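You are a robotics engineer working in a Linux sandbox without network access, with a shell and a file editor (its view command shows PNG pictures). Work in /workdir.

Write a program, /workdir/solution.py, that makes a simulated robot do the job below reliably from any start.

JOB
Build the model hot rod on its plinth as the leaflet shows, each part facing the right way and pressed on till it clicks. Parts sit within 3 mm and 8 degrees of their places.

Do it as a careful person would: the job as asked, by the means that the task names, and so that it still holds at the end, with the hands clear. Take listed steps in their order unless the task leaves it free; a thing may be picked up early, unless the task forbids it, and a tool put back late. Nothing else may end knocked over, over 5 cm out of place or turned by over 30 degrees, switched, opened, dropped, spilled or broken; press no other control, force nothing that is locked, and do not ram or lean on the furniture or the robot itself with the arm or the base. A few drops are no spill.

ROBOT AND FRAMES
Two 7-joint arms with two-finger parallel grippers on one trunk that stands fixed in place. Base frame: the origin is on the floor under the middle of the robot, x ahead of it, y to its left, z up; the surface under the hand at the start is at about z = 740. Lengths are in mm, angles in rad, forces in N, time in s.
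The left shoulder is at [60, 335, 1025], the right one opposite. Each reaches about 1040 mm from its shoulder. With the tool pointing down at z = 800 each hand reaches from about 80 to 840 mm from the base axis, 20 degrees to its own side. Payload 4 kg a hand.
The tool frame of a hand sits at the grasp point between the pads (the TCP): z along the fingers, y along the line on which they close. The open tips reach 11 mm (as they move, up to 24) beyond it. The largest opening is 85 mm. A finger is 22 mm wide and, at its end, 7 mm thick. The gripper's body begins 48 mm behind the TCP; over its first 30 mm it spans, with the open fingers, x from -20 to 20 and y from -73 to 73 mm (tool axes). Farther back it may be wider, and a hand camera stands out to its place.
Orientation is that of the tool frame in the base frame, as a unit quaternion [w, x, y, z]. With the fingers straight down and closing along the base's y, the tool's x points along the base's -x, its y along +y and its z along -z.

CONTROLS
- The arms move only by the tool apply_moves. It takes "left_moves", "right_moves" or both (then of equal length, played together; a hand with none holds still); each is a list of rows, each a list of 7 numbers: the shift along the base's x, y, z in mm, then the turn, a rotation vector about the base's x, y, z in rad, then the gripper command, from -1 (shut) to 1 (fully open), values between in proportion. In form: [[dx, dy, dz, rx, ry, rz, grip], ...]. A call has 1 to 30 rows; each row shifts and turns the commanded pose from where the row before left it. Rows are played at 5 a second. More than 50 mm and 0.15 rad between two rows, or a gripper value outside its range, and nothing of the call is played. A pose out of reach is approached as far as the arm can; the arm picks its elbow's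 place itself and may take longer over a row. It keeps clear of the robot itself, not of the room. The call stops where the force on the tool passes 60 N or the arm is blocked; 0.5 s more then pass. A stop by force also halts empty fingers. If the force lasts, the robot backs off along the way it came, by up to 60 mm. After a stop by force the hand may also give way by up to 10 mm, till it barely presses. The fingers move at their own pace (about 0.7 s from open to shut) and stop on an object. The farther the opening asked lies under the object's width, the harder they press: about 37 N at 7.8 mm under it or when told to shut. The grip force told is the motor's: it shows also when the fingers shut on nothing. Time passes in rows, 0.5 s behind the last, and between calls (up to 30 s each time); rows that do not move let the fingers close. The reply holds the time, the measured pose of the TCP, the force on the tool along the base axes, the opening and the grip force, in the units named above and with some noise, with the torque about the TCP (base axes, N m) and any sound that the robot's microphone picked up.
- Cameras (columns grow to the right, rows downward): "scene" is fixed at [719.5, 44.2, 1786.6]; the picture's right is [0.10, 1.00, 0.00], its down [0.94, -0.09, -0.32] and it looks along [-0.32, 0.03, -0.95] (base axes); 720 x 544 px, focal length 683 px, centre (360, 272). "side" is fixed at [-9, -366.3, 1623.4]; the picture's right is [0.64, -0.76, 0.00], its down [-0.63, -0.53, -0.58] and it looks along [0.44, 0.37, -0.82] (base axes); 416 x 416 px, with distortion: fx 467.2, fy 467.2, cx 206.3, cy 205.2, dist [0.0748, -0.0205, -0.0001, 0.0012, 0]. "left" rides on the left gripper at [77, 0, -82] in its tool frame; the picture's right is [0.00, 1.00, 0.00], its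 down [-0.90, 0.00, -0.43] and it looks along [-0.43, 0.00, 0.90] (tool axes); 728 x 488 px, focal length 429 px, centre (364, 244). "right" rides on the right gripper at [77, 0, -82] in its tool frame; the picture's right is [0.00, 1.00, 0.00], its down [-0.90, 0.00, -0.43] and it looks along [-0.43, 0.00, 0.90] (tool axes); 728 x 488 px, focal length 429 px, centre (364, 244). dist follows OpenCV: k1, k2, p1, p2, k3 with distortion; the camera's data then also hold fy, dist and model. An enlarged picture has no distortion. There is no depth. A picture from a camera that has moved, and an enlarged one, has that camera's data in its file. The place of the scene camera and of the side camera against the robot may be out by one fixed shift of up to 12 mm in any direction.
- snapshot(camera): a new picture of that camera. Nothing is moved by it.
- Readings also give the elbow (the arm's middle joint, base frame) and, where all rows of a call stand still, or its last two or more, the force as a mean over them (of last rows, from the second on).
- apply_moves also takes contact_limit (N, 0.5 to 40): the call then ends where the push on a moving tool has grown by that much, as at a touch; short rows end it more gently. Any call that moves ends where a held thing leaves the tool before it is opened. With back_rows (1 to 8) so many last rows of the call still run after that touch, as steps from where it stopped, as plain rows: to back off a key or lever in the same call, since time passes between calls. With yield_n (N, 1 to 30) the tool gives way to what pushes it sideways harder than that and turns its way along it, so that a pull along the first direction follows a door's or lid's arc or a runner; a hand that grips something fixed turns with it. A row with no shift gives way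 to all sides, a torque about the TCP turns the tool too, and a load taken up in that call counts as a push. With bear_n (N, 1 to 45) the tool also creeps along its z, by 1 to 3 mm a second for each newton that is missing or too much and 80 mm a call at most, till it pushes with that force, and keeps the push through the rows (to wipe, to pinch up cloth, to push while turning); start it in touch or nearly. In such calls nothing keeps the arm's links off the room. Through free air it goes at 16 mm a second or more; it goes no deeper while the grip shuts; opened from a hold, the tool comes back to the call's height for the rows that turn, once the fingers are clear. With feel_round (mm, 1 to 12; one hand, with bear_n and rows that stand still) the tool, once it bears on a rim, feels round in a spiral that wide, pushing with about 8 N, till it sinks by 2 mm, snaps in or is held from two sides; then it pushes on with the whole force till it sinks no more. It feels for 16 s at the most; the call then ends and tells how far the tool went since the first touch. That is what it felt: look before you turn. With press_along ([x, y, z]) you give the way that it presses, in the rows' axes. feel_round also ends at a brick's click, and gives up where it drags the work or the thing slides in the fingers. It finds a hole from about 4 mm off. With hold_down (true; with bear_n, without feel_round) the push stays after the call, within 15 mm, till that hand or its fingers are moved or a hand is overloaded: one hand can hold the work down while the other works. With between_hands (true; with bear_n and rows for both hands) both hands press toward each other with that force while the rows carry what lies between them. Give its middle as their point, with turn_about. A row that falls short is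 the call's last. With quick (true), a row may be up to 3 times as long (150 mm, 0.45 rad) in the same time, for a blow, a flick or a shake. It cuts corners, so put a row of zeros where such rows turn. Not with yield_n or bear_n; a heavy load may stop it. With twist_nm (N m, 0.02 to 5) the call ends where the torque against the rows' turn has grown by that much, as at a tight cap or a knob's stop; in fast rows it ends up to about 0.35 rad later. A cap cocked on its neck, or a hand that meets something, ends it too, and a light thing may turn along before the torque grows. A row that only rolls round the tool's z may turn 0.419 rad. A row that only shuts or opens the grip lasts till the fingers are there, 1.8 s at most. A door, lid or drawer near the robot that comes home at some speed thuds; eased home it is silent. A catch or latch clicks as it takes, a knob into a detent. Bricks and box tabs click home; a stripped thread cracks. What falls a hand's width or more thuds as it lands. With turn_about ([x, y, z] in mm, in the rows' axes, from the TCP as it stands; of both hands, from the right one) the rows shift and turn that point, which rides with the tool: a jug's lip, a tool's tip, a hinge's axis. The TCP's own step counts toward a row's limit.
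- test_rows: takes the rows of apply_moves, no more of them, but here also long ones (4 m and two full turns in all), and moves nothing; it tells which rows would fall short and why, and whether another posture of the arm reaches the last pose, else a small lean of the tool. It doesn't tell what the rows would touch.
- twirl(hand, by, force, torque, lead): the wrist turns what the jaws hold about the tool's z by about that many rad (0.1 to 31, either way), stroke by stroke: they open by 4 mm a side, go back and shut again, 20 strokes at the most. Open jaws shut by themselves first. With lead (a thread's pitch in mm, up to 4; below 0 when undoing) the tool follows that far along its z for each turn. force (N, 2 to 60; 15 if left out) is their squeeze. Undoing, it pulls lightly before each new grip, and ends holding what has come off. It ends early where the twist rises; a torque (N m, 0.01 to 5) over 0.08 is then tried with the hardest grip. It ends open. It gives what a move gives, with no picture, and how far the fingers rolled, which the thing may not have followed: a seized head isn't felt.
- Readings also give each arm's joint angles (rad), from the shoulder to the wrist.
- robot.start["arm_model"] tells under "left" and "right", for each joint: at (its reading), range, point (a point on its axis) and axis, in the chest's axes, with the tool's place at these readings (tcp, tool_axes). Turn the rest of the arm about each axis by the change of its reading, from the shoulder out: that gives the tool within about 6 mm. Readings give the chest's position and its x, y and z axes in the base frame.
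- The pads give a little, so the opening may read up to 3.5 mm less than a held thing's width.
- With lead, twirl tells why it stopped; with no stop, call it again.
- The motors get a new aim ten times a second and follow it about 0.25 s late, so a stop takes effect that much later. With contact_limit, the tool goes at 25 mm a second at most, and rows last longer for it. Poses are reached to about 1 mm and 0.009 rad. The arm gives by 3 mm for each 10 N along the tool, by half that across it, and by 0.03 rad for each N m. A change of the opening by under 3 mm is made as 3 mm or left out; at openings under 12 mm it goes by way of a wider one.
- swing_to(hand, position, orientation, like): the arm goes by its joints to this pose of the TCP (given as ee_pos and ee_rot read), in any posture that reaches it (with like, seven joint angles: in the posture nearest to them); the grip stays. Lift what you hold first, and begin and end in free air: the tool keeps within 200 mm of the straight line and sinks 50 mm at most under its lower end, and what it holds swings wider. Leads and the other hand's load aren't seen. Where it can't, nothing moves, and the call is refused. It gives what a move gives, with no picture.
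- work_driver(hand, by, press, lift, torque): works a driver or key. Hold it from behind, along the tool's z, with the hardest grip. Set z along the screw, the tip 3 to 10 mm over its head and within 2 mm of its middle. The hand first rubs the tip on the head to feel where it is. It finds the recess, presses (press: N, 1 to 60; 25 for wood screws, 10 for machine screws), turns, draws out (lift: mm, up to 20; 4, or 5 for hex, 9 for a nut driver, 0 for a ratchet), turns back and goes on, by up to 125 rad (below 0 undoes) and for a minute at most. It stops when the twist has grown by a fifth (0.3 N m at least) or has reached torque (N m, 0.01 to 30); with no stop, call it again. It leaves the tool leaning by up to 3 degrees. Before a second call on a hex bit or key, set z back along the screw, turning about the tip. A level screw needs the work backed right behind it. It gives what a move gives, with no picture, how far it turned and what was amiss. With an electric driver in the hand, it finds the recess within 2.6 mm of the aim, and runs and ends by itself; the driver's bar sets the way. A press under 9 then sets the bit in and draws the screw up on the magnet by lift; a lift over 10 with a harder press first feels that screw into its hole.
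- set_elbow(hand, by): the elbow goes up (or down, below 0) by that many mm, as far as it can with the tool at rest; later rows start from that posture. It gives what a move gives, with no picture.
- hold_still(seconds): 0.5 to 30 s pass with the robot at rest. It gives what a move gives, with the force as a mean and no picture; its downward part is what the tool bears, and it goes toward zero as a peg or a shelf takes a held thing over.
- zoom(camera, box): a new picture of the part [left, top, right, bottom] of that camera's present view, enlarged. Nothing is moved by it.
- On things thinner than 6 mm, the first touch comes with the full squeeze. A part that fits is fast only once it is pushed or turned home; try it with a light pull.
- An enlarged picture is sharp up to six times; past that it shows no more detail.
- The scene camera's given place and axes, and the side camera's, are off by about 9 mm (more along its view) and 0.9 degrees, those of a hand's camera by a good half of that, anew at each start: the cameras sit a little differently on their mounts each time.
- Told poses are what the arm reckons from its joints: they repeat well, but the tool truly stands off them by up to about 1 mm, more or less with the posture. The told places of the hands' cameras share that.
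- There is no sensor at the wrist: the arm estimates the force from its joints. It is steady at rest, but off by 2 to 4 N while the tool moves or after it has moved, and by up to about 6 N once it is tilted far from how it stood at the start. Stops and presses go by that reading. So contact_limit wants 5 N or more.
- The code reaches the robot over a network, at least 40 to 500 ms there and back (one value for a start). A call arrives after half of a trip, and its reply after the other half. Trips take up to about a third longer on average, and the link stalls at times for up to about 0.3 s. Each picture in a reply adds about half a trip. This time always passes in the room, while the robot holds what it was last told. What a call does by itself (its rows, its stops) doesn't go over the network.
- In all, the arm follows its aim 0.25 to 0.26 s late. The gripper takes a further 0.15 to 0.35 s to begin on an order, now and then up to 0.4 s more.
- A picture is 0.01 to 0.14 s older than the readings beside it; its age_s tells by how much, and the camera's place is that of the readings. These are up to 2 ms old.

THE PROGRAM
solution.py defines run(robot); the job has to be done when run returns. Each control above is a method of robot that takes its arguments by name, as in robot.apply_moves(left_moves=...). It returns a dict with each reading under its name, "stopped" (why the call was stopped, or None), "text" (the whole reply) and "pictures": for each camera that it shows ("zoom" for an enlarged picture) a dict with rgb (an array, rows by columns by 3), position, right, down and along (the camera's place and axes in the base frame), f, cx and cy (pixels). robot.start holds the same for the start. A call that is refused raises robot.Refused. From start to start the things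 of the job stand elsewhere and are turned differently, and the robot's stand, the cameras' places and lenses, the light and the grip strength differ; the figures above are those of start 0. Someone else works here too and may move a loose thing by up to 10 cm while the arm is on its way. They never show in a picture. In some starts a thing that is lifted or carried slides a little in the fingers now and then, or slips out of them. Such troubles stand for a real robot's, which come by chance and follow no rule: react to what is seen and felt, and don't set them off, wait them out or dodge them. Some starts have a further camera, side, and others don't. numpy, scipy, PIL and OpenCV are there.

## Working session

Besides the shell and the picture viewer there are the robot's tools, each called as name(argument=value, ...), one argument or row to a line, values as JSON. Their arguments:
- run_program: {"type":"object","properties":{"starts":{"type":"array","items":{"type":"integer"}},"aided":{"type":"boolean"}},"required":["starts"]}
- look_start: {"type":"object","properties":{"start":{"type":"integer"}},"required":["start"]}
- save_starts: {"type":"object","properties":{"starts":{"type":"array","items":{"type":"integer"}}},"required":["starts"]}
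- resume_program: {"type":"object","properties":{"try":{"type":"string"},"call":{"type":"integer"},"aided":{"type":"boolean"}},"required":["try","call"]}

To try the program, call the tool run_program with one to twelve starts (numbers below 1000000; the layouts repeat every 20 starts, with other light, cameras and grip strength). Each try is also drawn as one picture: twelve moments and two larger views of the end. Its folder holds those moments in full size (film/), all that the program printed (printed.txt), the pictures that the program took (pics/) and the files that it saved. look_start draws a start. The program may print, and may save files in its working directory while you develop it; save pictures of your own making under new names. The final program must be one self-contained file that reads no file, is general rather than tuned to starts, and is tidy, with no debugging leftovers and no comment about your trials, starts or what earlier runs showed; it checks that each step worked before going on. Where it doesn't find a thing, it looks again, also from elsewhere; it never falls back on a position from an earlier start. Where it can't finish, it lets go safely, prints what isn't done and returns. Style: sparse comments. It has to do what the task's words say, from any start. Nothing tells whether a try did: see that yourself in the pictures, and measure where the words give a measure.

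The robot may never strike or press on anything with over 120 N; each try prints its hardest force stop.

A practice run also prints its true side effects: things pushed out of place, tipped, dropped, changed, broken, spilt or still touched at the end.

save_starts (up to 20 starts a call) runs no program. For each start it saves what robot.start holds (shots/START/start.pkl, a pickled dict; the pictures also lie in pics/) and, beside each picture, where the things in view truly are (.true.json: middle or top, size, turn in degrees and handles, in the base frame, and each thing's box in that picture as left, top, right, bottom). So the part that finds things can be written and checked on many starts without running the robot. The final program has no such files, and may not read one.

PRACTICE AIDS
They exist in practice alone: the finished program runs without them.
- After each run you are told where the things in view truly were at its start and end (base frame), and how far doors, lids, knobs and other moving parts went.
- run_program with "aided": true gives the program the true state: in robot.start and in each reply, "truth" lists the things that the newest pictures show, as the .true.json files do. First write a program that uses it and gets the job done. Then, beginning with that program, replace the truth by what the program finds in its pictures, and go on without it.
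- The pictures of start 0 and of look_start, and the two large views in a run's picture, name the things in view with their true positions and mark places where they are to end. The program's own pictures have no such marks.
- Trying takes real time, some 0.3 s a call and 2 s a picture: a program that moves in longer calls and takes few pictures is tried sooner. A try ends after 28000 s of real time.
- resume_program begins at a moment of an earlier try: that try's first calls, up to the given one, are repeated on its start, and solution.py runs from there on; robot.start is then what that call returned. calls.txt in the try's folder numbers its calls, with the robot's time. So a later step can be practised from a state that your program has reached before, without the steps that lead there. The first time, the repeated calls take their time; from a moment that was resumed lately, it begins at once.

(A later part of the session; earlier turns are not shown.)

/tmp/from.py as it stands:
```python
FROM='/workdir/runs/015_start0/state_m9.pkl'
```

```bash
cd /workdir && ls && wc -l src/*.py && cat mk.sh && cat dev/sum.sh dev/seg.sh dev/lg.sh dev/from.sh
```

```text
__pycache__
dev
mk.sh
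pics
runs
shots
solution.py
src
src_025
src_026
src_030
start0
   308 src/a_geometry.py
    36 src/b_kit.py
   112 src/b_parts.py
   219 src/c_vision.py
    52 src/c_zcolour.py
    51 src/d_gripper.py
    63 src/e_arm.py
   297 src/f_hand.py
   127 src/g_layout.py
   187 src/g_search.py
   218 src/h_grasps.py
    88 src/h_kcell.py
   178 src/i_survey.py
   166 src/j_plan.py
   136 src/k_work.py
   196 src/l_mount.py
   111 src/m_run.py
  2545 total
#!/bin/bash
# usage: mk.sh [extra files]
cat /workdir/src/*.py /workdir/dev/dev.py $@ > /workdir/solution.py
python3 -m py_compile /workdir/solution.py
#!/bin/bash
# usage: sum.sh run  - one line for each part
W=400 dev/lg.sh $1 | python3 -c "
import sys,re
out=[];t0=0
for l in sys.stdin:
    f=l.split(None,4); m=f[4].strip() if len(f)>4 else ''
    if m.startswith('plan '): last=m
    if m.startswith('grip'): out.append('G')
    elif m.startswith('MISSED'): out.append('m')
    elif m.startswith('press ['): out.append('p')
    elif m.startswith('TROUBLE'): out.append('<'+re.sub(r'^the | hand did not get through|stopped in row \d+ ','',m[8:])[:${TW:-34}]+'>')
    elif m.startswith('refused'): out.append('R')
    elif m.startswith('noway'): out.append('n')
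    elif m.startswith('found') and t0: out.append('F')
    elif m.startswith('!') and ('pop' in m or 'thud' in m): out.append('!'+m.split()[-1])
    elif m.startswith('MOUNTED'): name=m; out.append('' if 'True True' in m else '('+' '.join(re.findall('True|False',m))+')')
    elif m.startswith('== checkpoint'):
        if t0 and (len(''.join(out))>${MIN:-5}): print(f[0],m.split()[-1],name.split()[1],''.join(out))
        out=[];t0=1
if out: print('END',''.join(out))
"
#!/bin/bash
# usage: seg.sh run from_checkpoint [exclude regex] ; N lines
W=${W:-170} dev/lg.sh $1 | awk -v a="checkpoint $2\$" '$0~a{p=1;next} /== checkpoint/{p=0} p' | grep -vE "${3:-zzzz}" | cut -d' ' -f1,4- | sed -n "${N:-1,40}p"
#!/bin/bash
# usage: lg.sh run [pattern]
grep -v '! apply_moves.*the force on the tool changed by as much' /workdir/runs/$1*/log.txt | sed 's/  */ /g; s/\[ /[/g; s/\. / /g; s/\.\]/]/g' | cut -c1-${W:-200} | grep -E "${2:-.}"
#!/bin/bash
# usage: from.sh run state
f=$(ls /workdir/runs/$1*/state_$2.pkl); echo "FROM='$f'" > /tmp/from.py; /workdir/mk.sh /workdir/dev/xr.py /tmp/from.py $3; grep "checkpoint $2\$" $(dirname $f)/log.txt; echo $f
```

```bash
cd /workdir && cat src/l_mount.py
```

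```text
# ---------------------------------------------------------------- putting the parts on

ENTRY = 9.0
AIMS = 1.4 * np.array([(0, 0), (1, 0), (-1, 0), (0, 1), (0, -1), (0, 0), (1, 1), (-1, -1), (1, -1), (-1, 1)])


def seat_pose(cell, hand, place, out=0.0):
    """The tool's pose at which the held part stands so far out from its place."""
    return cell.plinth @ place @ pose(out * Z) @ inverse(hand.hold)


def sight(cell, hand):
    """Takes the hold and the car's pose afresh from where the hand is; tells whether the car is there."""
    return refit_car(cell, [view.behind(hand.load) for view in (check_hold(cell, hand), hand.look(settle=False))])


def bring_over(cell, hand, place):
    """Carries the held part over its place; gives the postures that the arm will need from there."""
    kind = hand.held.kind
    hand.other.park()
    for _ in range(4):
        seat = seat_pose(cell, hand, place)
        high, low, strain = hand.access(seat[None], (kind.depth + ENTRY) * (cell.plinth @ place)[:3, 2])
        if not np.isfinite(strain[0]):
            raise NoWay(f'the place of the {kind.name} is out of reach')
        hand.travel(high[0])
        if not sight(cell, hand):
            search_for_car(cell, hand)
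        elif np.less(gap(seat, seat_pose(cell, hand, place)), (5, 0.1)).all():
            return np.linspace(high[0], low[0], 3)
    raise Trouble('the car does not stay in its place')


def is_on_peg(cell, hand, place):
    """Whether the held part is seen to be well down its peg or axle."""
    try:
        seen = sight(cell, hand)
    except Unclear:
        return False
    off = inverse(cell.plinth @ place) @ hand.T @ hand.hold
    note('on peg?', off[:3, 3], np.degrees(np.arccos(off[2, 2])))
    return seen and np.hypot(*off[:2, 3]) < 2.2 and off[2, 3] < 4 and off[2, 2] > np.cos(0.17)


def wiggle(hand, seat, way, depth):
    """Goes over the end of the peg in small circles, so that the socket finds it."""
    t, u = np.linspace(0, 1, 31)[1:, None], across(way)
    circles = np.cos(6 * np.pi * t) * u + np.sin(6 * np.pi * t) * np.cross(way, u)
    path = seat[:3, 3] - (depth + 1.3 - 4.2 * t) * way + np.minimum(1.8, 22 * np.minimum(t, 1 - t)) * circles
    hand.play([hand.rows(step)[0] for step in np.diff(np.vstack([hand.T[:3, 3], path]), axis=0)])


def engage(cell, hand, place, aim):
    """Slides the held part onto its peg or axle and presses it as far as the grip allows; tells whether it is on."""
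    kind = hand.held.kind
    seat, way = seat_pose(cell, hand, place), -(cell.plinth @ place)[:3, 2]
    if tightest(seat, hand.width, cell.things())[0] < 0.3:
        raise Trouble(f'the fingers have no room to put the {kind.name} on')
    seat = shifted(seat, frame(way, seat[:3, 1])[:, :2] @ aim)
    for out in (5, 2):
        hand.move(shifted(seat, -(kind.depth + out) * way))
    note('off', aim, hand.T[:3, 3] - seat[:3, 3] + (kind.depth + 2) * way, hand.force, 'tilt', np.degrees(tilt_of(seat)))
    unloaded, clicks = hand.force, cell.clicks
    wiggle(hand, seat, way, kind.depth)
    if hand.feed(seat, way, unloaded, 9) > max(kind.depth - 4, 2.9) and cell.clicks <= clicks:
        note('MISSED', kind.name)
        return False
    press(cell, hand, way, unloaded, 30)
    return cell.clicks > clicks or is_on_peg(cell, hand, place)


def press(cell, hand, way, unloaded, most):
    """Pushes harder step by step till there is a click or the push grows no more, then eases off."""
    pushes, wanted = [], min(cell.clicks + 1, len(cell.built))
    while len(pushes) < 14 and cell.clicks < wanted:
        hand.shift(2.2 * way, step=0.75)
        pushes.append((unloaded - hand.force) @ way)
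        if pushes[-1] > most or (len(pushes) > 3 and pushes[-1] - pushes[-3] < 1.5):
            break
    note('press', np.array(pushes), hand.force, hand.opening)
    hand.shift(-max((unloaded - hand.force) @ way - 4, 0) / STIFFNESS * way, step=2.0)


def touch(hand, tool, way, slack=5.0):
    """Sets the shut fingers lightly against the car; gives the force that the hand read before."""
    hand.glide(shifted(tool, -(slack + 7) * way), touch=10)
    hand.move(shifted(tool, -(slack + 3) * way))
    unloaded = hand.force
    if hand.feed(tool, way, unloaded, 5) > 6:
        raise Trouble(f'something is in the way of the {hand.name} hand')
    return unloaded


def hold_down(cell, worker, tool, postures):
    helper = worker.other
    tool, postures = plan_hold_down(cell, worker, tool, postures)
    helper.set_opening(0)
    helper.travel(postures[0])
    touch(helper, tool, -Z)
    helper.play(helper.rows(np.zeros(3), count=8), bear_n=38, press_along=[0, 0, -1], hold_down=True)
    if helper.force[2] < 20:
        raise Trouble('the chassis is not held down')


def nearer_first(cell, y):
    return sorted(cell.hands.values(), key=lambda hand: -hand.side * y)


def hands_for(cell, part, place):
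    """Both hands, first the one on the side where the part lies; for a wheel, on the side where it goes on."""
    if part.kind.round:
        return nearer_first(cell, (cell.plinth @ place)[1, 2])
    return nearer_first(cell, part.centre[1] - cell.plinth[1, 3] / 2)


def press_home(cell, hand, kind, place):
    """Presses a part that sits on its peg with the shut fingers: their tips, or for a wheel their sides."""
    crown, way = apply(cell.plinth @ place, kind.crown), -(cell.plinth @ place)[:3, 2]
    if kind.round:
        beside = crown - 11 * way + (tip_reach(0) - 7) * Z
        options = [(2 * side, pose(beside, frame(-Z, side * np.cross(way, Z)))) for side in (1, -1)]
    else:
        options = [(8 * lean ** 2, T) for T, lean in fingertip_poses(cell, crown, (0.2, 0.4))]
    hand.other.park()
    tool, postures = plan_press(hand, options, way, cell.things())
    hand.set_opening(0)
    hand.travel(postures[0])
    if kind.round:
        hold_down(cell, hand, tool, postures)
    press(cell, hand, way, touch(hand, tool, way, kind.depth), 36)
    hand.withdraw()
    hand.other.withdraw()


def mount(cell, hand, place):
    kind = hand.held.kind
    postures, entry = bring_over(cell, hand, place), kind.depth + ENTRY
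    if kind.round:
        hold_down(cell, hand, seat_pose(cell, hand, place), postures)
    hand.glide(hand.above([seat_pose(cell, hand, place, entry)])[0])
    hand.glide(seat_pose(cell, hand, place, entry), touch=10)
    hold = hand.hold
    for aim in AIMS:
        if not sight(cell, hand):
            raise Trouble('the car is not to be made out')
        if not kind.same(hand.hold, hold, 8, 0.22):
            raise Trouble(f'the {kind.name} has turned in the grip')
        if engage(cell, hand, place, aim):
            let_go(hand, cell.plinth @ place)
            hand.other.withdraw()
            return
        out = (inverse(cell.plinth @ place) @ hand.T @ hand.hold)[2, 3]
        hand.shift(max(entry + 2 - out, 8) * (cell.plinth @ place)[:3, 2], step=4.0)
    raise Trouble(f'the {kind.name} does not go onto its peg')


def sits(cell, hand, part, place):
    """Whether this hand's camera shows the part in its place, or all but pressed into it."""
    kind = part.kind
    if not refit_car(cell, [hand.look().behind([(kind.shape, part.T)])]):
        search_for_car(cell, hand)
    part.T = cell.plinth @ place
    views = [hand.look(part.centre, kind.shape.radius + 15).behind(cell.fixtures())]
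    T = fit(views, kind.shape, part.T, (3, 1.5, 0.8), springs(2, 0.1))
    note('sits', kind.name, cell.has_clicked, judge(views, kind.shape, T)[1], inverse(part.T) @ T, show=(views, kind.shape, T))
    return judge(views, kind.shape, T)[1] > 0.3 and kind.same(T, part.T, 2.5, 0.09)


def rides_peg(cell, part, place):
    """Whether a loose part has its socket over the peg or axle of this place."""
    out = (inverse(cell.plinth @ place) @ part.T)[2, 3]
    return out < part.kind.depth - 1 and part.kind.same(part.T, cell.plinth @ place @ pose(out * Z), 4, 0.2)


def secure(cell, hand, part, place):
    """Sees to it that the part has clicked on, and that none has popped out again."""
    kind = part.kind
    earlier = sorted(LEAFLET[:len(cell.built) - 1], key=lambda step: gap(step[1], place)[0]) * ('pop' in cell.sounds)
    own, in_place = [(kind, place)] * 2, sits(cell, hand, part, place)
    for suspect in earlier + own if cell.sounds[-1:] == ['snap'] else own + earlier:
        if cell.has_clicked:
            break
        if not (in_place or (look_closely(cell, hand, part) and rides_peg(cell, part, place))):
            raise Trouble(f'the {kind.name} is not on its peg')
        part.presses += 1
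        for hand in hands_for(cell, Part(suspect[0], cell.plinth @ suspect[1]), suspect[1]):
            with suppress(NoWay):
                press_home(cell, hand, *suspect)
                in_place = sits(cell, hand, part, place)
                break
    note('MOUNTED', kind.name, cell.has_clicked, in_place, cell.plinth[:2, 3])
    if not (cell.has_clicked or (in_place and part.presses > 3)):
        raise Trouble(f'the {kind.name} has not clicked on')
    cell.add_to_car(part, place)
```

```bash
cd /workdir && cat src/m_run.py src/k_work.py
```

```text
# ---------------------------------------------------------------- the job

def take_any(cell, parts, aside=False):
    """Takes one of these parts with either hand; gives the hand and the way to let go, or None."""
    for rank, part in itertools.product((0, 1), parts):
        place = next(place for kind, place in LEAFLET[len(cell.built) - 1:] if kind is part.kind)
        hand = hands_for(cell, part, place)[rank]
        try:
            return hand, take(cell, hand, part, place, aside)
        except NoWay as trouble:
            note('noway', trouble)
    return None


def make_room(cell, part):
    """Puts a close neighbour of the part aside, or else draws the part itself into the open."""
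    near = cKDTree(apply(part.T, part.kind.shape.spots))
    gaps = {other: near.query(apply(other.T, other.kind.shape.spots))[0].min()
            for other in cell.parts if other.T is not None and other is not part}
    if taken := take_any(cell, sorted((other for other in gaps if gaps[other] < 18), key=gaps.get), aside=True):
        return put_down(cell, *taken)
    for hand in nearer_first(cell, part.centre[1] - cell.plinth[1, 3] / 2):
        with suppress(NoWay):
            return drag_free(cell, hand, part)
    part.T = None
    raise NoWay(f'no way to take the {part.kind.name}')


def advance(cell, kind, place):
    """Brings a part of this kind one move nearer to its place; tells whether it is on."""
    for part in cell.parts:
        if part.T is None and not part.given_up:
            search_for(cell, part)
    parts = [part for part in cell.parts if part.kind is kind]
    if all(part.T is None for part in parts) and not search_for(cell, parts[0]):
        raise Lost(f'the {kind.name} is nowhere to be seen')
    parts = [part for part in parts if part.T is not None]
    for part in parts:
        if rides_peg(cell, part, place) and (part.presses < 4 or kind.round):
            hand = hands_for(cell, part, place)[0]
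            look_over(hand, part.centre, 60, 220, count=1)
            secure(cell, hand, part, place)
            return True
    taken = take_any(cell, parts)
    if not taken:
        make_room(cell, parts[0])
        return False
    hand, release = taken
    if release is not None:
        put_down(cell, hand, release)
        return False
    part = hand.held
    mount(cell, hand, place)
    secure(cell, hand, part, place)
    return True


def recover(cell):
    """Brings both hands back into free air, and puts down what they still hold."""
    cell.call('hold_still', seconds=1.0)
    for hand in sorted(cell.hands.values(), key=lambda hand: not hand.held):
        if hand.held and hand.is_empty:
            hand.held.last_seen, hand.held = hand.T[:3, 3], None
        hand.withdraw()
    for hand in cell.hands.values():
        if hand.held:
            hand.other.park()
            put_down(cell, hand)


def build(cell, kind, place):
    upset = False
    for _ in range(24):
        try:
            if upset:
                recover(cell)
                upset = False
            if advance(cell, kind, place):
                return
        except Lost:
            raise
        except (Trouble, cell.robot.Refused) as trouble:
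            note('TROUBLE', trouble)
            upset = True
    raise Trouble(f'the {kind.name} could not be put on')


def leave(cell):
    """Lets go of what is still held, and takes both hands out of the way."""
    with suppress(Trouble, cell.robot.Refused):
        recover(cell)
    for hand in cell.hands.values():
        with suppress(Trouble, cell.robot.Refused):
            if hand.held:
                hand.shift((TABLE - hand.T[2, 3]) * Z, step=5.0, contact_limit=6)
                let_go(hand, hand.T @ hand.hold)
            hand.park()


def run(robot):
    cell = Cell(robot)
    try:
        survey(cell)
        for kind, place in LEAFLET:
            build(cell, kind, place)
        print('The hot rod is built.')
    except (Trouble, robot.Refused) as trouble:
        print(f'Not done, because {trouble}. Still to go on:', ', '.join(part.kind.name for part in cell.parts))
    leave(cell)


# ---------------------------------------------------------------- handling the parts

def examine(cell, hand, part):
    """Looks at the part from two places over the coming grasp."""
    hover, views = hand.T, []
    for side in (1, -1):
        hand.move(hand.above([hover @ pose((-15, 40 * side, 0))])[0])
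        views.append(hand.look(part.centre, part.kind.shape.radius + 14))
    if not recognise(cell, views, part):
        raise Trouble(f'the {part.kind.name} is not where it was')


def take(cell, hand, part, place, aside):
    """Picks the part up; gives the way to let it go on the table, or None if it can go onto the car."""
    hand.other.park()
    part.routes, looked = Routes(cell, hand, part, place), None
    for _ in range(4):
        tool, width, release = plan_pick(cell, hand, part, aside)
        if looked is not None and np.less(gap(looked, tool), (25, 0.3)).all():
            break
        hand.travel(hand.access(tool[None], along_tool(tool))[0][0])
        hand.command = 85
        examine(cell, hand, part)
        looked = tool
    else:
        raise Trouble(f'the pictures of the {part.kind.name} disagree')
    near = shifted(tool, 0.7 * along_tool(tool))
    hand.command = min(max(width + SPARE, 15), 85)
    hand.glide(hand.above([shifted(tool, along_tool(tool))])[0])
    hand.glide(near, touch=10)
    hand.move(near)
    hand.glide(tool, touch=8)
    hold = inverse(hand.T) @ part.T
    hand.set_opening(0)
    note('grip', hand.opening, width, cell.reading[hand.name + '_grip_force'], hand.force)
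    part.sure = False
    if not max(width - 5.5, 1.5) < hand.opening < width + 3:
        hand.set_opening(min(max(width, hand.opening) + SPARE, 85))
        raise Trouble(f'the {part.kind.name} is not in the grip')
    part.last_seen, part.T = part.centre, None
    hand.held, hand.hold, hand.width, part.presses = part, hold, width, 0
    hand.glide(shifted(hand.T, 25 * Z))
    hand.glide(hand.above([hand.T])[0])
    return release


def check_hold(cell, hand):
    """Finds how the part sits in the fingers now, and gives the view that shows it."""
    kind, T = hand.held.kind, hand.T @ hand.hold
    if hand.is_empty:
        raise Trouble(f'the {kind.name} has slipped out')
    view = hand.look(apply(T, kind.shape.centre), kind.shape.radius + 10)
    views = [view.behind([(cell.car, cell.plinth)])]
    ray = np.r_[unit(apply(T, kind.shape.centre) - view.eye), 0, 0, 0]
    found = [T] + [fit(views, kind.shape, T, (5, 2, 1, 0.6), springs(2.5, angle) + 30 * np.outer(ray, ray), starts=60)
                   for angle in (0.04, 0.2)]
    found.append(fit(views, kind.shape, T, (10, 5, 2, 1, 0.6), springs((12, 4, 12), 0.5, hand.T[:3, :3]), starts=90))
    qualities = np.array([judge(views, kind.shape, guess)[1] for guess in found])
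    best = (qualities - (0, 0.03, 0.07, 0.13)).argmax()
    note('hold', qualities, best, (found[best][:3, 3] - T[:3, 3]) @ hand.T[:3, :3],
         np.degrees(turn_vector(found[best][:3, :3] @ T[:3, :3].T)) @ hand.T[:3, :3], show=(views, kind.shape, found[best]))
    if qualities[best] < 0.33:
        raise Unclear(f'the {kind.name} is not to be made out in the grip')
    hand.hold = inverse(hand.T) @ found[best]
    return view


def let_go(hand, T, width=0.0):
    """Opens the fingers, clear of a thing of that width, and leaves the part at T."""
    part = hand.held
    hand.set_opening(max(hand.opening, hand.width, width) + SPARE - 1)
    hand.held, part.T, part.last_seen = None, T, apply(T, part.kind.shape.centre)
    hand.withdraw()


def choose_spot(cell, hand, release):
    """A spot for the held part, to lie in the way given if its hold allows that, or at last just as it hangs."""
    part, grasps, grip = hand.held, hand.held.kind.grasps, inverse(hand.hold)
    costs = np.array([floor_cost((T @ grip)[None], hand.width - 1, -0.8)[0] + cost + part.routes.to_go[rest] - 8 * (k == release)
                      for k, (rest, T, cost) in enumerate(grasps.releases)])
    hanging = resting(part.kind.shape, DOWN @ hand.hold[:3, :3])
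    hanging[2, 3] += max(tip_reach(hand.width) + 2 - (hanging @ grip)[2, 3], 0)
    ways = [grasps.releases[k][:2] for k in np.argsort(costs)[:np.isfinite(costs).sum()]]
    for rest, T in ways + [(np.argmax([T[2, :3] @ hanging[2, :3] for T in grasps.rests]), hanging)]:
        if spot := find_spot(cell, hand, part, grip, hand.width, rest, T):
            return rest, T, *spot
    raise NoWay(f'no place for the {part.kind.name}')


def put_down(cell, hand, release=None):
    part = hand.held
    for _ in range(3):
        rest, T, spot, posture = choose_spot(cell, hand, release)
        planned = spot @ T @ inverse(hand.hold)
        hand.travel(posture)
        part.sure = False
        with suppress(Unclear):
            check_hold(cell, hand)
            part.sure = True
        tool = spot @ T @ inverse(hand.hold)
        if np.less(gap(tool, planned), (2, 0.06)).all():
            break
    hand.move(shifted(tool, (6 if part.sure else 30) * Z), contact_limit=10)
    part.sure &= hand.feed(shifted(tool, -2 * Z), -Z, hand.force, 3) < 6
    let_go(hand, spot @ part.kind.grasps.rests[rest], release_width(part, inverse(hand.hold), hand.width, rest, T))
    part.rests.append(rest)


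def drag_free(cell, hand, part):
    """Draws a part that is hemmed in toward more room, under the shut fingers' tips."""
    spots, others = apply(part.T, part.kind.shape.spots), cell.things(part)
    walls = [(shape, inverse(T)) for shape, T in others if T[2, 3] + shape.radius > spots[:, 2].min()
             and (shape not in (MAT, RACK) or spots[:, 2].min() < TABLE + BOARD / 2)]
    home = cell.mats[hand.name][:3, 3]

    def room(way):
        swept = np.vstack([spots[::5] + share * way + 3 * Z for share in (0.3, 0.65, 1)])
        apart = np.min([shape.distance(apply(back, swept)) for shape, back in walls], 0)
        return np.where(apart < 0, 10 * apart, np.minimum(apart, 30)).mean() - 0.03 * np.linalg.norm(part.centre + way - home)

    way = max((turn(a * Z) @ X * 30 for a in np.arange(16) * np.pi / 8), key=room)
    top = spots[(spots[:, 2] - 0.7 * np.linalg.norm((spots - part.centre)[:, :2], axis=1)).argmax()]
    options = [(8 * lean ** 2, T) for T, lean in fingertip_poses(cell, top, (0.25, 0.5))]
    hand.other.park()
    tool, postures = plan_press(hand, options, -Z, others)
    note('drag', part.kind.name, way)
    hand.set_opening(0)
    hand.travel(postures[0])
    hand.move(shifted(tool, 15 * Z), contact_limit=10)
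    hand.feed(shifted(tool, -4 * Z), -Z, hand.force, 5)
    hand.shift(way, step=3.0, contact_limit=15)
    part.T, part.sure = shifted(part.T, 0.8 * (hand.T[:3, 3] - tool[:3, 3]) * (1, 1, 0)), False
    hand.withdraw()
    look_closely(cell, hand, part)
```

```bash
cd /workdir && cat src/b_kit.py src/b_parts.py src/h_grasps.py src/h_kcell.py
```

```text
# ---------------------------------------------------------------- the kit
# The car's nose points along -x. A part's origin is the middle of its socket's mouth.

TABLE, BOARD, DECK = 740.0, 8.0, 49.0
FRONT_AXLE, REAR_AXLE = (-88, 36, 37.9), (76, 33, 42.9)
HOLD_DOWN_SPOTS = [(x, 15, DECK) for x in range(-98, 99, 14)] + [(x, y, 15.6) for x in (-125, 124) for y in (0, 30)]


def chassis_shape():
    pieces = [('wood', box(134.5, 61.6, (0, 15.6))), ('frame', box((-110.5, 108.5), 17.1, (45, DECK)))]
    pieces += [('steel', peg(x, 0, DECK, a, b)) for x, a, b in (
        (-104, 2.5, 6), (-87, 2.5, 8), (-48, 10, 5), (26, 14, 8), (73, 2.5, 10), (97, 4, 6))]
    pieces += [('black', rod((x, 0, 15.6), (x, 0, 45), 5.9)) for x in (-50, 40)]
    for (x, y, z), radius, end, paint in ((FRONT_AXLE, 2.6, 44.7, 'steel'), (REAR_AXLE, 4.1, 51.5, 'frame')):
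        pieces.append((paint, rod((x, 2.7 - y, z), (x, y - 2.7, z), radius)))
        for out in (Y, -Y):
            pieces += [('steel', lathe((x, 0, z), out, [(y - 2.7, 6.4), (y, 6.4)])),
                       ('steel', lathe((x, 0, z), out, [(y, 2.25), (end - 0.9, 2.25), (end, 1.35)]))]
    for s in (1, -1):
        pieces += [('frame', box((-111.6, 109.6), (s * 17.1, s * 22.65), (41.1, 48.35))),
                   ('frame', box((-65.8, -30.2), (s * 22.65, s * 36.9), (43.9, DECK))),
                   ('steel', peg(-48, s * 31, DECK, 9, 2.45))]
    return Shape(pieces, step=2.5)


def stand_shape():
    lean = turn(0.535 * Y)
    cells = [(None, panel(0, (y - 100, y), (z, z + 88)) @ lean.T) for y in (200, 100, 0, -100) for z in (14, 102, 190)]
    return Shape([('white', box((0, 3), 210, (3, 309)) @ lean.T)], cells, step=8)


CHASSIS, STAND = chassis_shape(), stand_shape()
MAT = Shape([('wood', box(99.6, 119.6, (0, BOARD)))], step=5)
RACK = Shape([('wood', box(25.6, 81.6, (0, BOARD)))], step=5)


def wheel_model(radius, width):
    """The hole is at z = 0, the whitewall at z = width."""
    tyre = lathe((0, 0, 0), Z, [(0, radius - 2.6), (2.6, radius), (width - 2.6, radius), (width, radius - 2.6)], 32)
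    inner = [('yellow', circle((0, 0, 0), Z, 0.59 * radius, 24)), ('any', circle((0, 0, 0), Z, 2.6, 12))]
    outer = [(paint, circle((0, 0, width), Z, share * radius, 24)) for paint, share in (('white', 0.78), ('hub', 0.59))]
    return [('black', tyre)], inner + outer


def engine_model():
    length, waist, knee, top = 20.0, 12.0, 15.0, 30.1
    vee = mirrored([(x, y, z) for x in (-length, length) for y, z in ((waist, knee), (20.3, 23.4), (12.0, top))])
    bell = mirrored([(x, y, z) for x, y, span in ((length, 11.4, (1.4, 22.6)), (30.7, 6.1, (2.5, 12.3))) for z in span])
    cover = box(17.5, 3.3, 1.1) @ turn(-0.73 * X).T + [0, 16.8, 27.6]
    pulley = lathe((0, 0, 12.3), X, [(x, 6.8) for x in (-24.4, -21.1)])
    return [('orange', box(length, waist, (0, knee))), ('orange', vee), ('steel', bell), ('black', pulley),
            ('steel', cover), ('steel', cover * [1, -1, 1]), ('steel', peg(0, 0, top, 6.9, 4.0))], [socket(10.3, 5.3)]


def blower_model():
    length, width, top, shaft, belt = 14.7, 9.9, 14.7, 8.0, -20.9
    ribs = [(None, panel((x - 0.6, x + 0.6), (y, y), (2.2, 14.4))) for x in np.arange(-3, 4) * 4.0 for y in (width, -width)]
    return [('steel', box(length, width, (0, top))), ('steel', peg(0, 0, top, 6.0, 3.0)),
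            ('steel', rod((-length, 0, shaft), (belt, 0, shaft), 2.9)),
            ('black', rod((-24.2, 0, shaft), (belt, 0, shaft), 6.4))], [socket(7.3, 4.4)] + ribs


def scoop_model():
    foot, front, rear, wide, slim = 7.5, -16.1, 12.0, 13.0, 7.3
    hood = mirrored([(front, wide, foot), (front, wide, 17.8), (-2.8, 11.9, 17.3), (rear, slim, 10.7), (rear, slim, foot)])
    holes = [('red', circle((front, y * 7.9, 13.0), X, 3.6, 12)) for y in (-1, 0, 1)]
    return [('blue', box(9.8, 7.7, (0, foot))), ('blue', hood)], [socket(6.3, 3.3)] + holes


def radiator_model():
    depth, width, top = 6.0, 17.0, 41.9
    shell = mirrored([(x, y, z) for x in (-depth, depth) for y, z in ((width, 0), (width, 34.1), (14.1, 38.9), (5.1, top))])
    grille = 'grille', panel((-depth, -depth), 13.1, (7.1, 34.0))
    return [('brass', shell), ('steel', rod((0, 0, top), (0, 0, 44.6), 2.4))], [socket(2.8, 8.4), grille]


def lamps_model():
    spread, bar = 22.0, np.array([0.2, 0, 9.8])
    lamp = lathe((0, spread, 15.6), X, [(-5.2, 7.0), (-2.2, 6.6), (2.2, 5.4), (5.5, 2.0)])
    return [('steel', box(5.7, 10.7, (0, 11.5))), ('steel', rod(bar - spread * Y, bar + spread * Y, 1.5, 10)),
            ('any', lamp), ('any', lamp * [1, -1, 1])], [socket(2.9, 6.3)]


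def exhaust_model():
    """The pipes bend toward -y."""
    top, root, bore = 9.5, 1.0, 3.1
    path = np.array([(0, root, top), (0, root, 18.9), (0, -6.9, 29.1)])
    places = (np.arange(4)[:, None] - 3 / 2) * 8.4 * X
    pipes = [('white', piece + at) for piece in tube(path, bore, 10) for at in places]
    mouths = [('black', circle(path[2] + at, path[2] - path[1], 2.3, 10)) for at in places]
    return [('white', box(16.9, 5.9, (0, top)))] + pipes, [socket(9.3, 2.8)] + mouths


def body_model():
    front, dash, back, rear, inner, outer, floor, dash_top = -37.6, -26.0, 35.0, 38.0, 25.6, 28.6, 8.5, 30.4
    wall, seat = box((dash, back), (inner, outer), (floor, 28.2)), peg(14, 25 / 2, floor, 5, 4)
    pieces = [('red', piece) for piece in (
        box((front, rear), outer, (0, floor)), box((front, dash), outer, (floor, dash_top)),
        box((back, rear), outer, (floor, 32.2)), wall, wall * [1, -1, 1])]
    pieces += [('steel', piece) for piece in (
        seat, seat * [1, -1, 1], peg(-17, -25 / 2, floor, 3, 3), peg(-32, 0, dash_top, 2, 12))]
    return pieces, [socket(14.3, 8.3), ('black', panel((dash, back), inner, (floor, floor)))]


def seat_model():
    width, front, back, rear, cushion, edge = 10.8, -12.5, 9.6, 17.2, 10.0, 2.2
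    ball = np.vstack([circle(edge * np.sin(a) * X, X, edge * np.cos(a), 12) for a in np.radians([-90, -60, -30, 0, 30, 60, 90])])
    rest = (box((back + edge, rear - edge), width - edge, (7, 43.5 - edge))[:, None] + ball).reshape(-1, 3)
    seams = [(None, panel((front + 1, back - 1), (y, y + 4), (cushion, cushion))) for y in (-6, 2)]
    return [('cream', piece) for piece in (
        box((front, 11.7), width, (0, cushion)), box((11, rear), width, (0, 6.8)), rest,
        box((back - 0.9, back), 9.8, (cushion, 40.8)))], [socket(5.3, 4.3)] + seams


def column_model():
    top, hub = 10.4, np.array([4.7, 0, 36.7])
    ring = circle(hub, turn(0.44 * Y) @ Z, 10.0, 16)
    rim = tube(np.vstack([ring[-1:], ring, ring[:2]]), 1.4, 12)[1:-1]
    return [('black', box(7.2, 6.8, (0, top))), ('steel', rod((0, 0, top), hub, 1.7, 10))] + [
        ('black', piece) for piece in rim], [socket(3.3, 3.3)]


def windscreen_model():
    """What shows of the chrome frame is the glint along its middle."""
    foot, width, height, corner = 7.4, 24.3, 31.2, 1.5
    side = np.array([(0, width, foot), (0, width, height - corner), (0, width - corner, height)])
    path = np.vstack([side, side[::-1] * [1, -1, 1]])
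    faint = [('glass', piece) for piece in [box(1 / 2, width - 1, (foot, height - 1)), *tube(path, 3 / 2)]]
    return [('steel', piece) for piece in [box(5.4, 25.7, (0, foot)), *tube(path, 0.4)]] + faint, [socket(2.5, 12.3)]


def roll_bar_model():
    foot, width, height, bend, rung = 8.5, 20.1, 62.0, 8.6, 35.9
    side = np.array([(0, width, foot)] + [(0, width - bend * (1 - np.cos(a)), height - bend * (1 - np.sin(a)))
                                          for a in np.radians([0, 30, 60, 90])])
    hoop = tube(np.vstack([side, side[::-1] * [1, -1, 1]]), 2.5)
    return [('yellow', piece) for piece in (
        box(5.9, 23.9, (0, foot)), rod((0, -width, rung), (0, width, rung), 2.2, 12), *hoop)], [socket(2.8, 10.3)]


def tank_model():
    axis, radius = 19.5, 12.0
    drum = mirrored(lathe((0, 0, axis), Y, [(18.1, radius), (20.2, 7.9), (21.2, 3.0)], 24))
    bands = [(None, circle((0, side * y, axis), Y, radius + 1 / 20, 24)) for side in (1, -1) for y in (8.9, 11.1)]
    return [('black', box(9.7, 12.8, (0, 9.9))), ('green', drum),
            ('steel', rod((0, 0, axis + radius), (0, 0, 34.6), 3.0))], [socket(4.3, 6.3)] + bands


# ---------------------------------------------------------------- ways to hold a part

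HALF_ROLL = pose(R=turn(np.pi * Z))
STEEPEST, REGRASP, SPARE, ROOMY = 1.26, 4.0, 9, 12.0


def pinches(shape, axis):
    """Sound pinches along an axis, each as (tool pose on the part, width, middle of contact, its spread)."""
    u = across(axis)
    steps = np.arange(-np.ceil(shape.radius), shape.radius) + 0.5
    cells = (steps[:, None, None] * u + steps[:, None] * np.cross(axis, u)).reshape(-1, 3)
    cells += shape.centre - axis * (shape.centre @ axis)
    low, high = shape.spans(cells, axis)
    cells, low, high = (values[low < high] for values in (cells, low, high))
    found, pitch = [], np.sqrt(len(cells)) / 18 + 0.5
    for angle in np.arange(48) * np.pi / 24:
        R = frame(turn(angle * axis) @ u, axis)
        x, _, z = (cells @ R).T
        sides = np.arange(-12, 13) * 1.3 * pitch + (x.min() + x.max()) / 2
        sides, tips = (v.reshape(-1, 1) for v in np.meshgrid(sides, np.arange(z.min() + 5, z.max() + 8, pitch)))

        def faces(margin):
            under = (abs(x - sides) < 11 + margin) & (z < tips + margin)
            return np.where(under, low, 99).min(1), np.where(under, high, -99).max(1)

        (bottom, top), (outer_bottom, outer_top) = faces(-1.5), faces(1.5)
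        contact = (abs(x - sides) < 11) & (z < tips) & (low < bottom[:, None] + 0.6) & (high > top[:, None] - 0.6)
        sound = (outer_top - top < 0.25) & (bottom - outer_bottom < 0.25) & (contact.sum(1) > 5)
        sound &= ~((abs(x - sides) < 20) & (z < tips - 40)).any(1) & (top - bottom < 76)
        for k in np.flatnonzero(sound):
            width, level, touched = top[k] - bottom[k], (top[k] + bottom[k]) / 2, cells[contact[k]]
            found.append((pose(R @ (sides[k, 0], level, tips[k, 0] - tip_reach(width)), R), width,
                          touched.mean(0) + level * axis, np.sqrt(touched.var(0).sum())))
    return found


def tilt_of(tools):
    return np.arccos(np.clip(-tools[..., 2, 2], -1, 1))


@lru_cache(None)
def swept_hand(width):
    """The space that the gripper needs to close on a thing of this width, and points on its surface."""
    opening = min(width + SPARE, 85)
    pad = box(11, (width / 2, opening / 2 + 7.5), (tip_reach(opening) - 37.5, tip_reach(width)))
    solid = Solid([pad, pad * [1, -1, 1]] + gripper(opening).pieces[2:])
    fine, coarse = solid.surface(3.0)[0], solid.surface(9.0)[0]
    return solid, np.vstack([fine[fine[:, 2] > -40], coarse[coarse[:, 2] <= -40], *solid.pieces[:2]])


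def tightest(tool, width, things):
    """The least room between the gripper and the things, with a point and its distance that prove it."""
    solid, points = swept_hand(round(width))
    points = apply(tool, points)
    found = (ROOMY, np.zeros(3), ROOMY)
    for shape, T in things:
        local = apply(inverse(T), points)
        near = np.flatnonzero(((local > shape.low - ROOMY) & (local < shape.high + ROOMY)).all(1))
        if not len(near):
            continue
        apart = shape.distance(local[near])
        if shape in (MAT, RACK):
            apart = np.where(apart > 0, 3 * apart + 1.3, apart)
        if apart.min() < found[0]:
            found = (apart.min(), points[near[apart.argmin()]], max(apart.min(), 0))
        if shape not in (MAT, RACK) and apart.min() < found[0] + 4:
            theirs = apply(T, shape.edge_points)
            apart = solid.distance(apply(inverse(tool), theirs))
            if apart.min() < found[0]:
                found = (apart.min(), theirs[apart.argmin()], 0)
    return found


def floor_cost(tools, width, floor):
    """What speaks against each of these tool poses over a floor of this height."""
    solid = swept_hand(round(width))[0]
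    tilt, room = tilt_of(tools), (tools[:, 2, :3] @ solid.outermost.T).min(1) + tools[:, 2, 3] - floor
    return np.where((tilt < STEEPEST) & (room > 0.1), tilt ** 2 + 2 / np.maximum(room, 1), np.inf)


def room_cost(room):
    return np.where(room > 1.2, 5 / np.maximum(room, 1), np.inf)


class Grasps:
    """All pinches on a kind of part, what speaks against each, and how they turn it over on the table."""

    def __init__(self, kind):
        found = [pinch for axis in kind.pinch_axes for pinch in pinches(kind.shape, axis)]
        found += [(G @ HALF_ROLL, *rest) for G, *rest in found]
        self.tools, self.widths, middles, spreads = (np.array(v) for v in zip(*found))
        self.by_width = [(w, np.flatnonzero(self.widths.round() == w)) for w in np.unique(self.widths.round())]
        self.family = np.unique(self.tools[:, :3, :3].round(3) + 0.0, axis=0, return_inverse=True)[1].ravel()
        on_pad = np.einsum('nji,nj->ni', self.tools[:, :3, :3], middles - self.tools[:, :3, 3])
        depths = np.minimum(tip_reach(self.widths) - on_pad[:, 2], 12 - abs(on_pad[:, 0])).clip(1, 12)
        self.costs = (5 / (np.minimum(spreads, 7) + 0.5) + 9 / depths
                      + 0.03 * np.linalg.norm(middles - kind.shape.centre, axis=1))
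        axes = self.tools[:, :3, 1]
        lever = np.linalg.norm(np.cross(middles * [1, 1, 0], axes), axis=1)
        self.push_costs = np.where(abs(axes[:, 2]) < 0.3, np.minimum(20 * lever / spreads ** 2, 16) + 16 / spreads ** 2, np.inf)
        self.push_costs += 4 * kind.round * (self.tools[:, 2, 0] < 0)  # a camera over the car is in the other hand's way
        faces = [face for face in kind.faces if face[1] > 0.11] + [(X, 0)] * kind.round
        self.rests = [resting(kind.shape, frame(up, across(up)).T) for up, _ in faces]
        self.releases = [(k, T, 0.3 / (topple + 0.1)) for k, (T, (_, topple)) in enumerate(zip(self.rests, faces))]
        for k, (up, topple) in enumerate(faces):
            self.releases += [(k, shifted(self.rests[k], height * Z), 0.3 / topple + height / 4)
                              for height in (3.5, 6.5) if topple > 0.25]
            self.releases += [(k, resting(kind.shape, self.rests[k][:3, :3] @ turn(lean * axis)), 0.3 / topple + 3)
                              for axis in kind.pinch_axes if abs(axis @ up) < 0.25 and topple > 0.25
                              for lean in min(0.26, 0.55 * topple) * np.array([1, -1])]
        self.taking = np.array([self.floor_costs(T, 0) for T in self.rests]) + self.costs
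        self.leaving = np.array([self.floor_costs(T, 0) + cost + REGRASP for _, T, cost in self.releases])

    def floor_costs(self, T, floor):
        costs = np.empty(len(self.tools))
        for width, k in self.by_width:
            costs[k] = floor_cost(T @ self.tools[k], width, floor)
        return costs

    def mount_costs(self, T):
        tilt = tilt_of(T @ self.tools)
        return np.where(tilt < 0.9, 25 * tilt ** 2 + self.push_costs, np.inf)


class Rooms:
    """Upper bounds on the room that each grasp has at one pose of the part, made exact on demand."""

    def __init__(self, grasps, T, things, wanted):
        self.grasps, self.tools, self.things = grasps, T @ grasps.tools, things
        self.bounds = np.where(wanted, ROOMY, 0)
        self.exact = ~wanted

    def settle(self, k):
        """Works out grasp k, and what follows for the others; tells whether that was known already."""
        if self.exact[k]:
            return True
        room, point, apart = tightest(self.tools[k], self.grasps.widths[k], self.things)
        for width, j in self.grasps.by_width:
            j = j[(self.bounds[j] > max(apart, 1.2)) & ~self.exact[j]]
            if len(j):
                local = np.einsum('nji,nj->ni', self.tools[j, :3, :3], point - self.tools[j, :3, 3])
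                self.bounds[j] = np.minimum(self.bounds[j], swept_hand(round(width))[0].distance(local).clip(0) + apart)
        self.bounds[k], self.exact[k] = room, True
        return False


class Kind:
    """A kind of part: it is best pressed on over its crown, and twins are the turns that leave it as it is."""

    def __init__(self, name, side, model, pinch_axes, crown, twins=(0,), depth=5.0):
        self.name, self.side, self.pinch_axes, self.crown, self.depth = name, side, pinch_axes, crown, depth
        self.shape = Shape(*model)
        self.twins = [pose(R=turn(a * Z)) for a in twins]
        self.round = len(twins) > 2

    @cached_property
    def faces(self):
        return resting_faces(self.shape)

    @cached_property
    def templates(self):
        return Templates(self.shape)

    @cached_property
    def grasps(self):
        return Grasps(self)

    @cached_property
    def turns(self):
        ups = [turn(a * Y) @ Z for a in np.linspace(0, np.pi, 17)] if self.round else sphere_points(250)
        return upright_on(ups, 36)

    @cached_property
    def lying_turns(self):
        return upright_on([Z, -Z, X] if self.round else [up for up, _ in self.faces], 48)

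    def distinct(self, poses, distance, angle):
        kept = []
        for T in poses:
            if not any(self.same(T, other, distance, angle) for other in kept):
                kept.append(T)
        return kept

    def same(self, A, B, distance=3.0, angle=0.3):
        return any(np.less(gap(A @ twin, B, self.shape.centre), (distance, angle)).all() for twin in self.twins)


SPINS, HALF_TURNS = np.arange(24) * np.pi / 12, (0, np.pi)
NARROW = Kind('narrow wheel', 'left', wheel_model(20.0, 12.0), [Y], (0, 0, 12), SPINS, 8.7)
WIDE = Kind('wide wheel', 'right', wheel_model(24.9, 22.0), [Y], (0, 0, 22), SPINS, 18.5)
ENGINE = Kind('engine block', 'left', engine_model(), [X, Y], (0, 0, 35))
BLOWER = Kind('blower', 'left', blower_model(), [X, Y, Z], (0, 0, 20))
SCOOP = Kind('air scoop', 'left', scoop_model(), [X, Y, Z], (2, 0, 18))
RADIATOR = Kind('radiator', 'left', radiator_model(), [X, Y], (0, 0, 44))
LAMPS = Kind('headlamp bar', 'left', lamps_model(), [X, Y, Z], (0, 0, 12))
EXHAUST = Kind('exhaust', 'left', exhaust_model(), [X, Y], (0, -5, 31))
BODY = Kind('body', 'right', body_model(), [X, Y], (0, 0, 9))
SEAT = Kind('seat', 'right', seat_model(), [X, Y, Z], (-5, 0, 11))
COLUMN = Kind('steering column', 'right', column_model(), [X, Y], (-3, 0, 42))
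WINDSCREEN = Kind('windscreen', 'right', windscreen_model(), [X, Y], (0, 0, 33), HALF_TURNS)
ROLL_BAR = Kind('roll bar', 'right', roll_bar_model(), [X, Y], (0, 0, 64), HALF_TURNS)
TANK = Kind('tank', 'right', tank_model(), [X, Y], (0, 0, 35), HALF_TURNS)
EASIEST_FIRST = [BODY, ENGINE, SCOOP, RADIATOR, TANK, ROLL_BAR, WIDE, NARROW, EXHAUST, SEAT, BLOWER, WINDSCREEN,
                 LAMPS, COLUMN]

ENGINE_TOP, BLOWER_TOP, FLOOR, DASH = DECK + 30, DECK + 44.7, DECK + 8.5, DECK + 30.4
LEAFLET = [(kind, pose((x, side * y, z), frame(side * Y, side * X)))
           for kind, (x, y, z) in ((NARROW, FRONT_AXLE), (WIDE, REAR_AXLE)) for side in (1, -1)] + [
    (ENGINE, pose((-48, 0, DECK))),
    (EXHAUST, pose((-48, -31, DECK))), (EXHAUST, pose((-48, 31, DECK)) @ HALF_ROLL),
    (BLOWER, pose((-48, 0, ENGINE_TOP))), (SCOOP, pose((-48, 0, BLOWER_TOP))),
    (LAMPS, pose((-104, 0, DECK))), (RADIATOR, pose((-87, 0, DECK))),
    (BODY, pose((26, 0, DECK))),
    (COLUMN, pose((9, -12.5, FLOOR))), (SEAT, pose((40, -12.5, FLOOR))), (SEAT, pose((40, 12.5, FLOOR))),
    (WINDSCREEN, pose((-6, 0, DASH))),
    (TANK, pose((97, 0, DECK))), (ROLL_BAR, pose((73, 0, DECK)))]


# ---------------------------------------------------------------- the work cell

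CLUTTER = 75
CAR_ZONE = Solid([box(135, 62, (0, 118))])
STAND_ZONE = Shape([('any', np.vstack([box((-3, 400), 212, (0, 8)), box((153, 400), 212, (260, 270))]))], step=10)
ANY_STAND = Solid([box((530, 1100), (-450, 550), (TABLE, TABLE + 275))])


class Part:
    """A loose part; its pose is None while it is not known."""

    def __init__(self, kind, T=None):
        self.kind, self.T, self.last_seen = kind, T, None
        self.sure = self.given_up = False
        self.routes, self.rests, self.presses = None, [], 0

    @property
    def centre(self):
        return apply(self.T, self.kind.shape.centre)


class Cell:
    """The robot, and what is known of the things on the table."""

    def __init__(self, robot):
        self.robot, self.reading = robot, robot.start
        self.clicks, self.sounds = 0, []
        self.hands = {name: Hand(self, name) for name in HANDS}
        self.plinth = self.stand = None
        self.mats, self.boards = {}, []
        self.parts = [Part(kind) for kind, _ in LEAFLET]
        self.built, self.car = [(CHASSIS, np.eye(4))], CHASSIS

    def call(self, control, **arguments):
        self.reading = getattr(self.robot, control)(**arguments)
        heard = re.findall('snap|pop', str(self.reading.get('heard')))
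        self.clicks += heard.count('snap') - heard.count('pop')
        self.sounds += heard
        return self.reading

    @property
    def has_clicked(self):
        """Whether the part in hand and all before it have clicked on."""
        return self.clicks >= len(self.built)

    def room(self, points, clutter=CLUTTER):
        """Distance from the space that the things on the table may take up."""
        zones = [(ANY_STAND, np.eye(4)) if self.stand is None else (STAND_ZONE, self.stand)]
        if len(self.built) > 5:
            zones.append((CAR_ZONE, self.plinth))
        flat = points.reshape(-1, 3)
        apart = [flat[:, 2] - TABLE - clutter] + [zone.distance(apply(inverse(T), flat)) for zone, T in zones]
        return np.min(apart, 0).reshape(points.shape[:-1])

    def loose(self, without=None):
        return [(part.kind.shape, part.T) for part in self.parts if part.T is not None and part is not without]

    def fixtures(self):
        return [(STAND_ZONE, self.stand)] + [(shape, self.plinth @ place) for shape, place in self.built]

    def things(self, without=None):
        return self.boards + self.fixtures() + self.loose(without)

    def standing_over(self, floors):
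        """The stand, and what of the car is higher than these floors."""
        pieces = [piece for piece in self.car.pieces if TABLE + piece[:, 2].max() > max(floors) + 3]
        return [(STAND_ZONE, self.stand)] + ([(Solid(pieces), self.plinth)] if pieces else [])

    def has_room(self, shape, T):
        """Whether the car leaves room for a shape at this pose."""
        return (self.car.distance(apply(inverse(self.plinth) @ T, shape.spots)) < -1.5).mean() < 0.08

    def reaches_into(self, middle, half):
        """Whether the car stands in this patch of the table."""
        return bool((abs(self.plinth[:2, 3] - middle) < np.add(half, 40)).all())

    def floor_at(self, point, margin=25):
        """The height of the floor at a point, counting the boards that reach well beyond it."""
        on_board = any((abs(apply(inverse(T), point)[:2]) < shape.high[:2] - margin).all() for shape, T in self.boards)
        return TABLE + BOARD * on_board

    def add_to_car(self, part, place):
        self.parts.remove(part)
        self.clicks, self.sounds = len(self.built), []
        self.built.append((part.kind.shape, place))
        self.car = Assembly(self.built)
```

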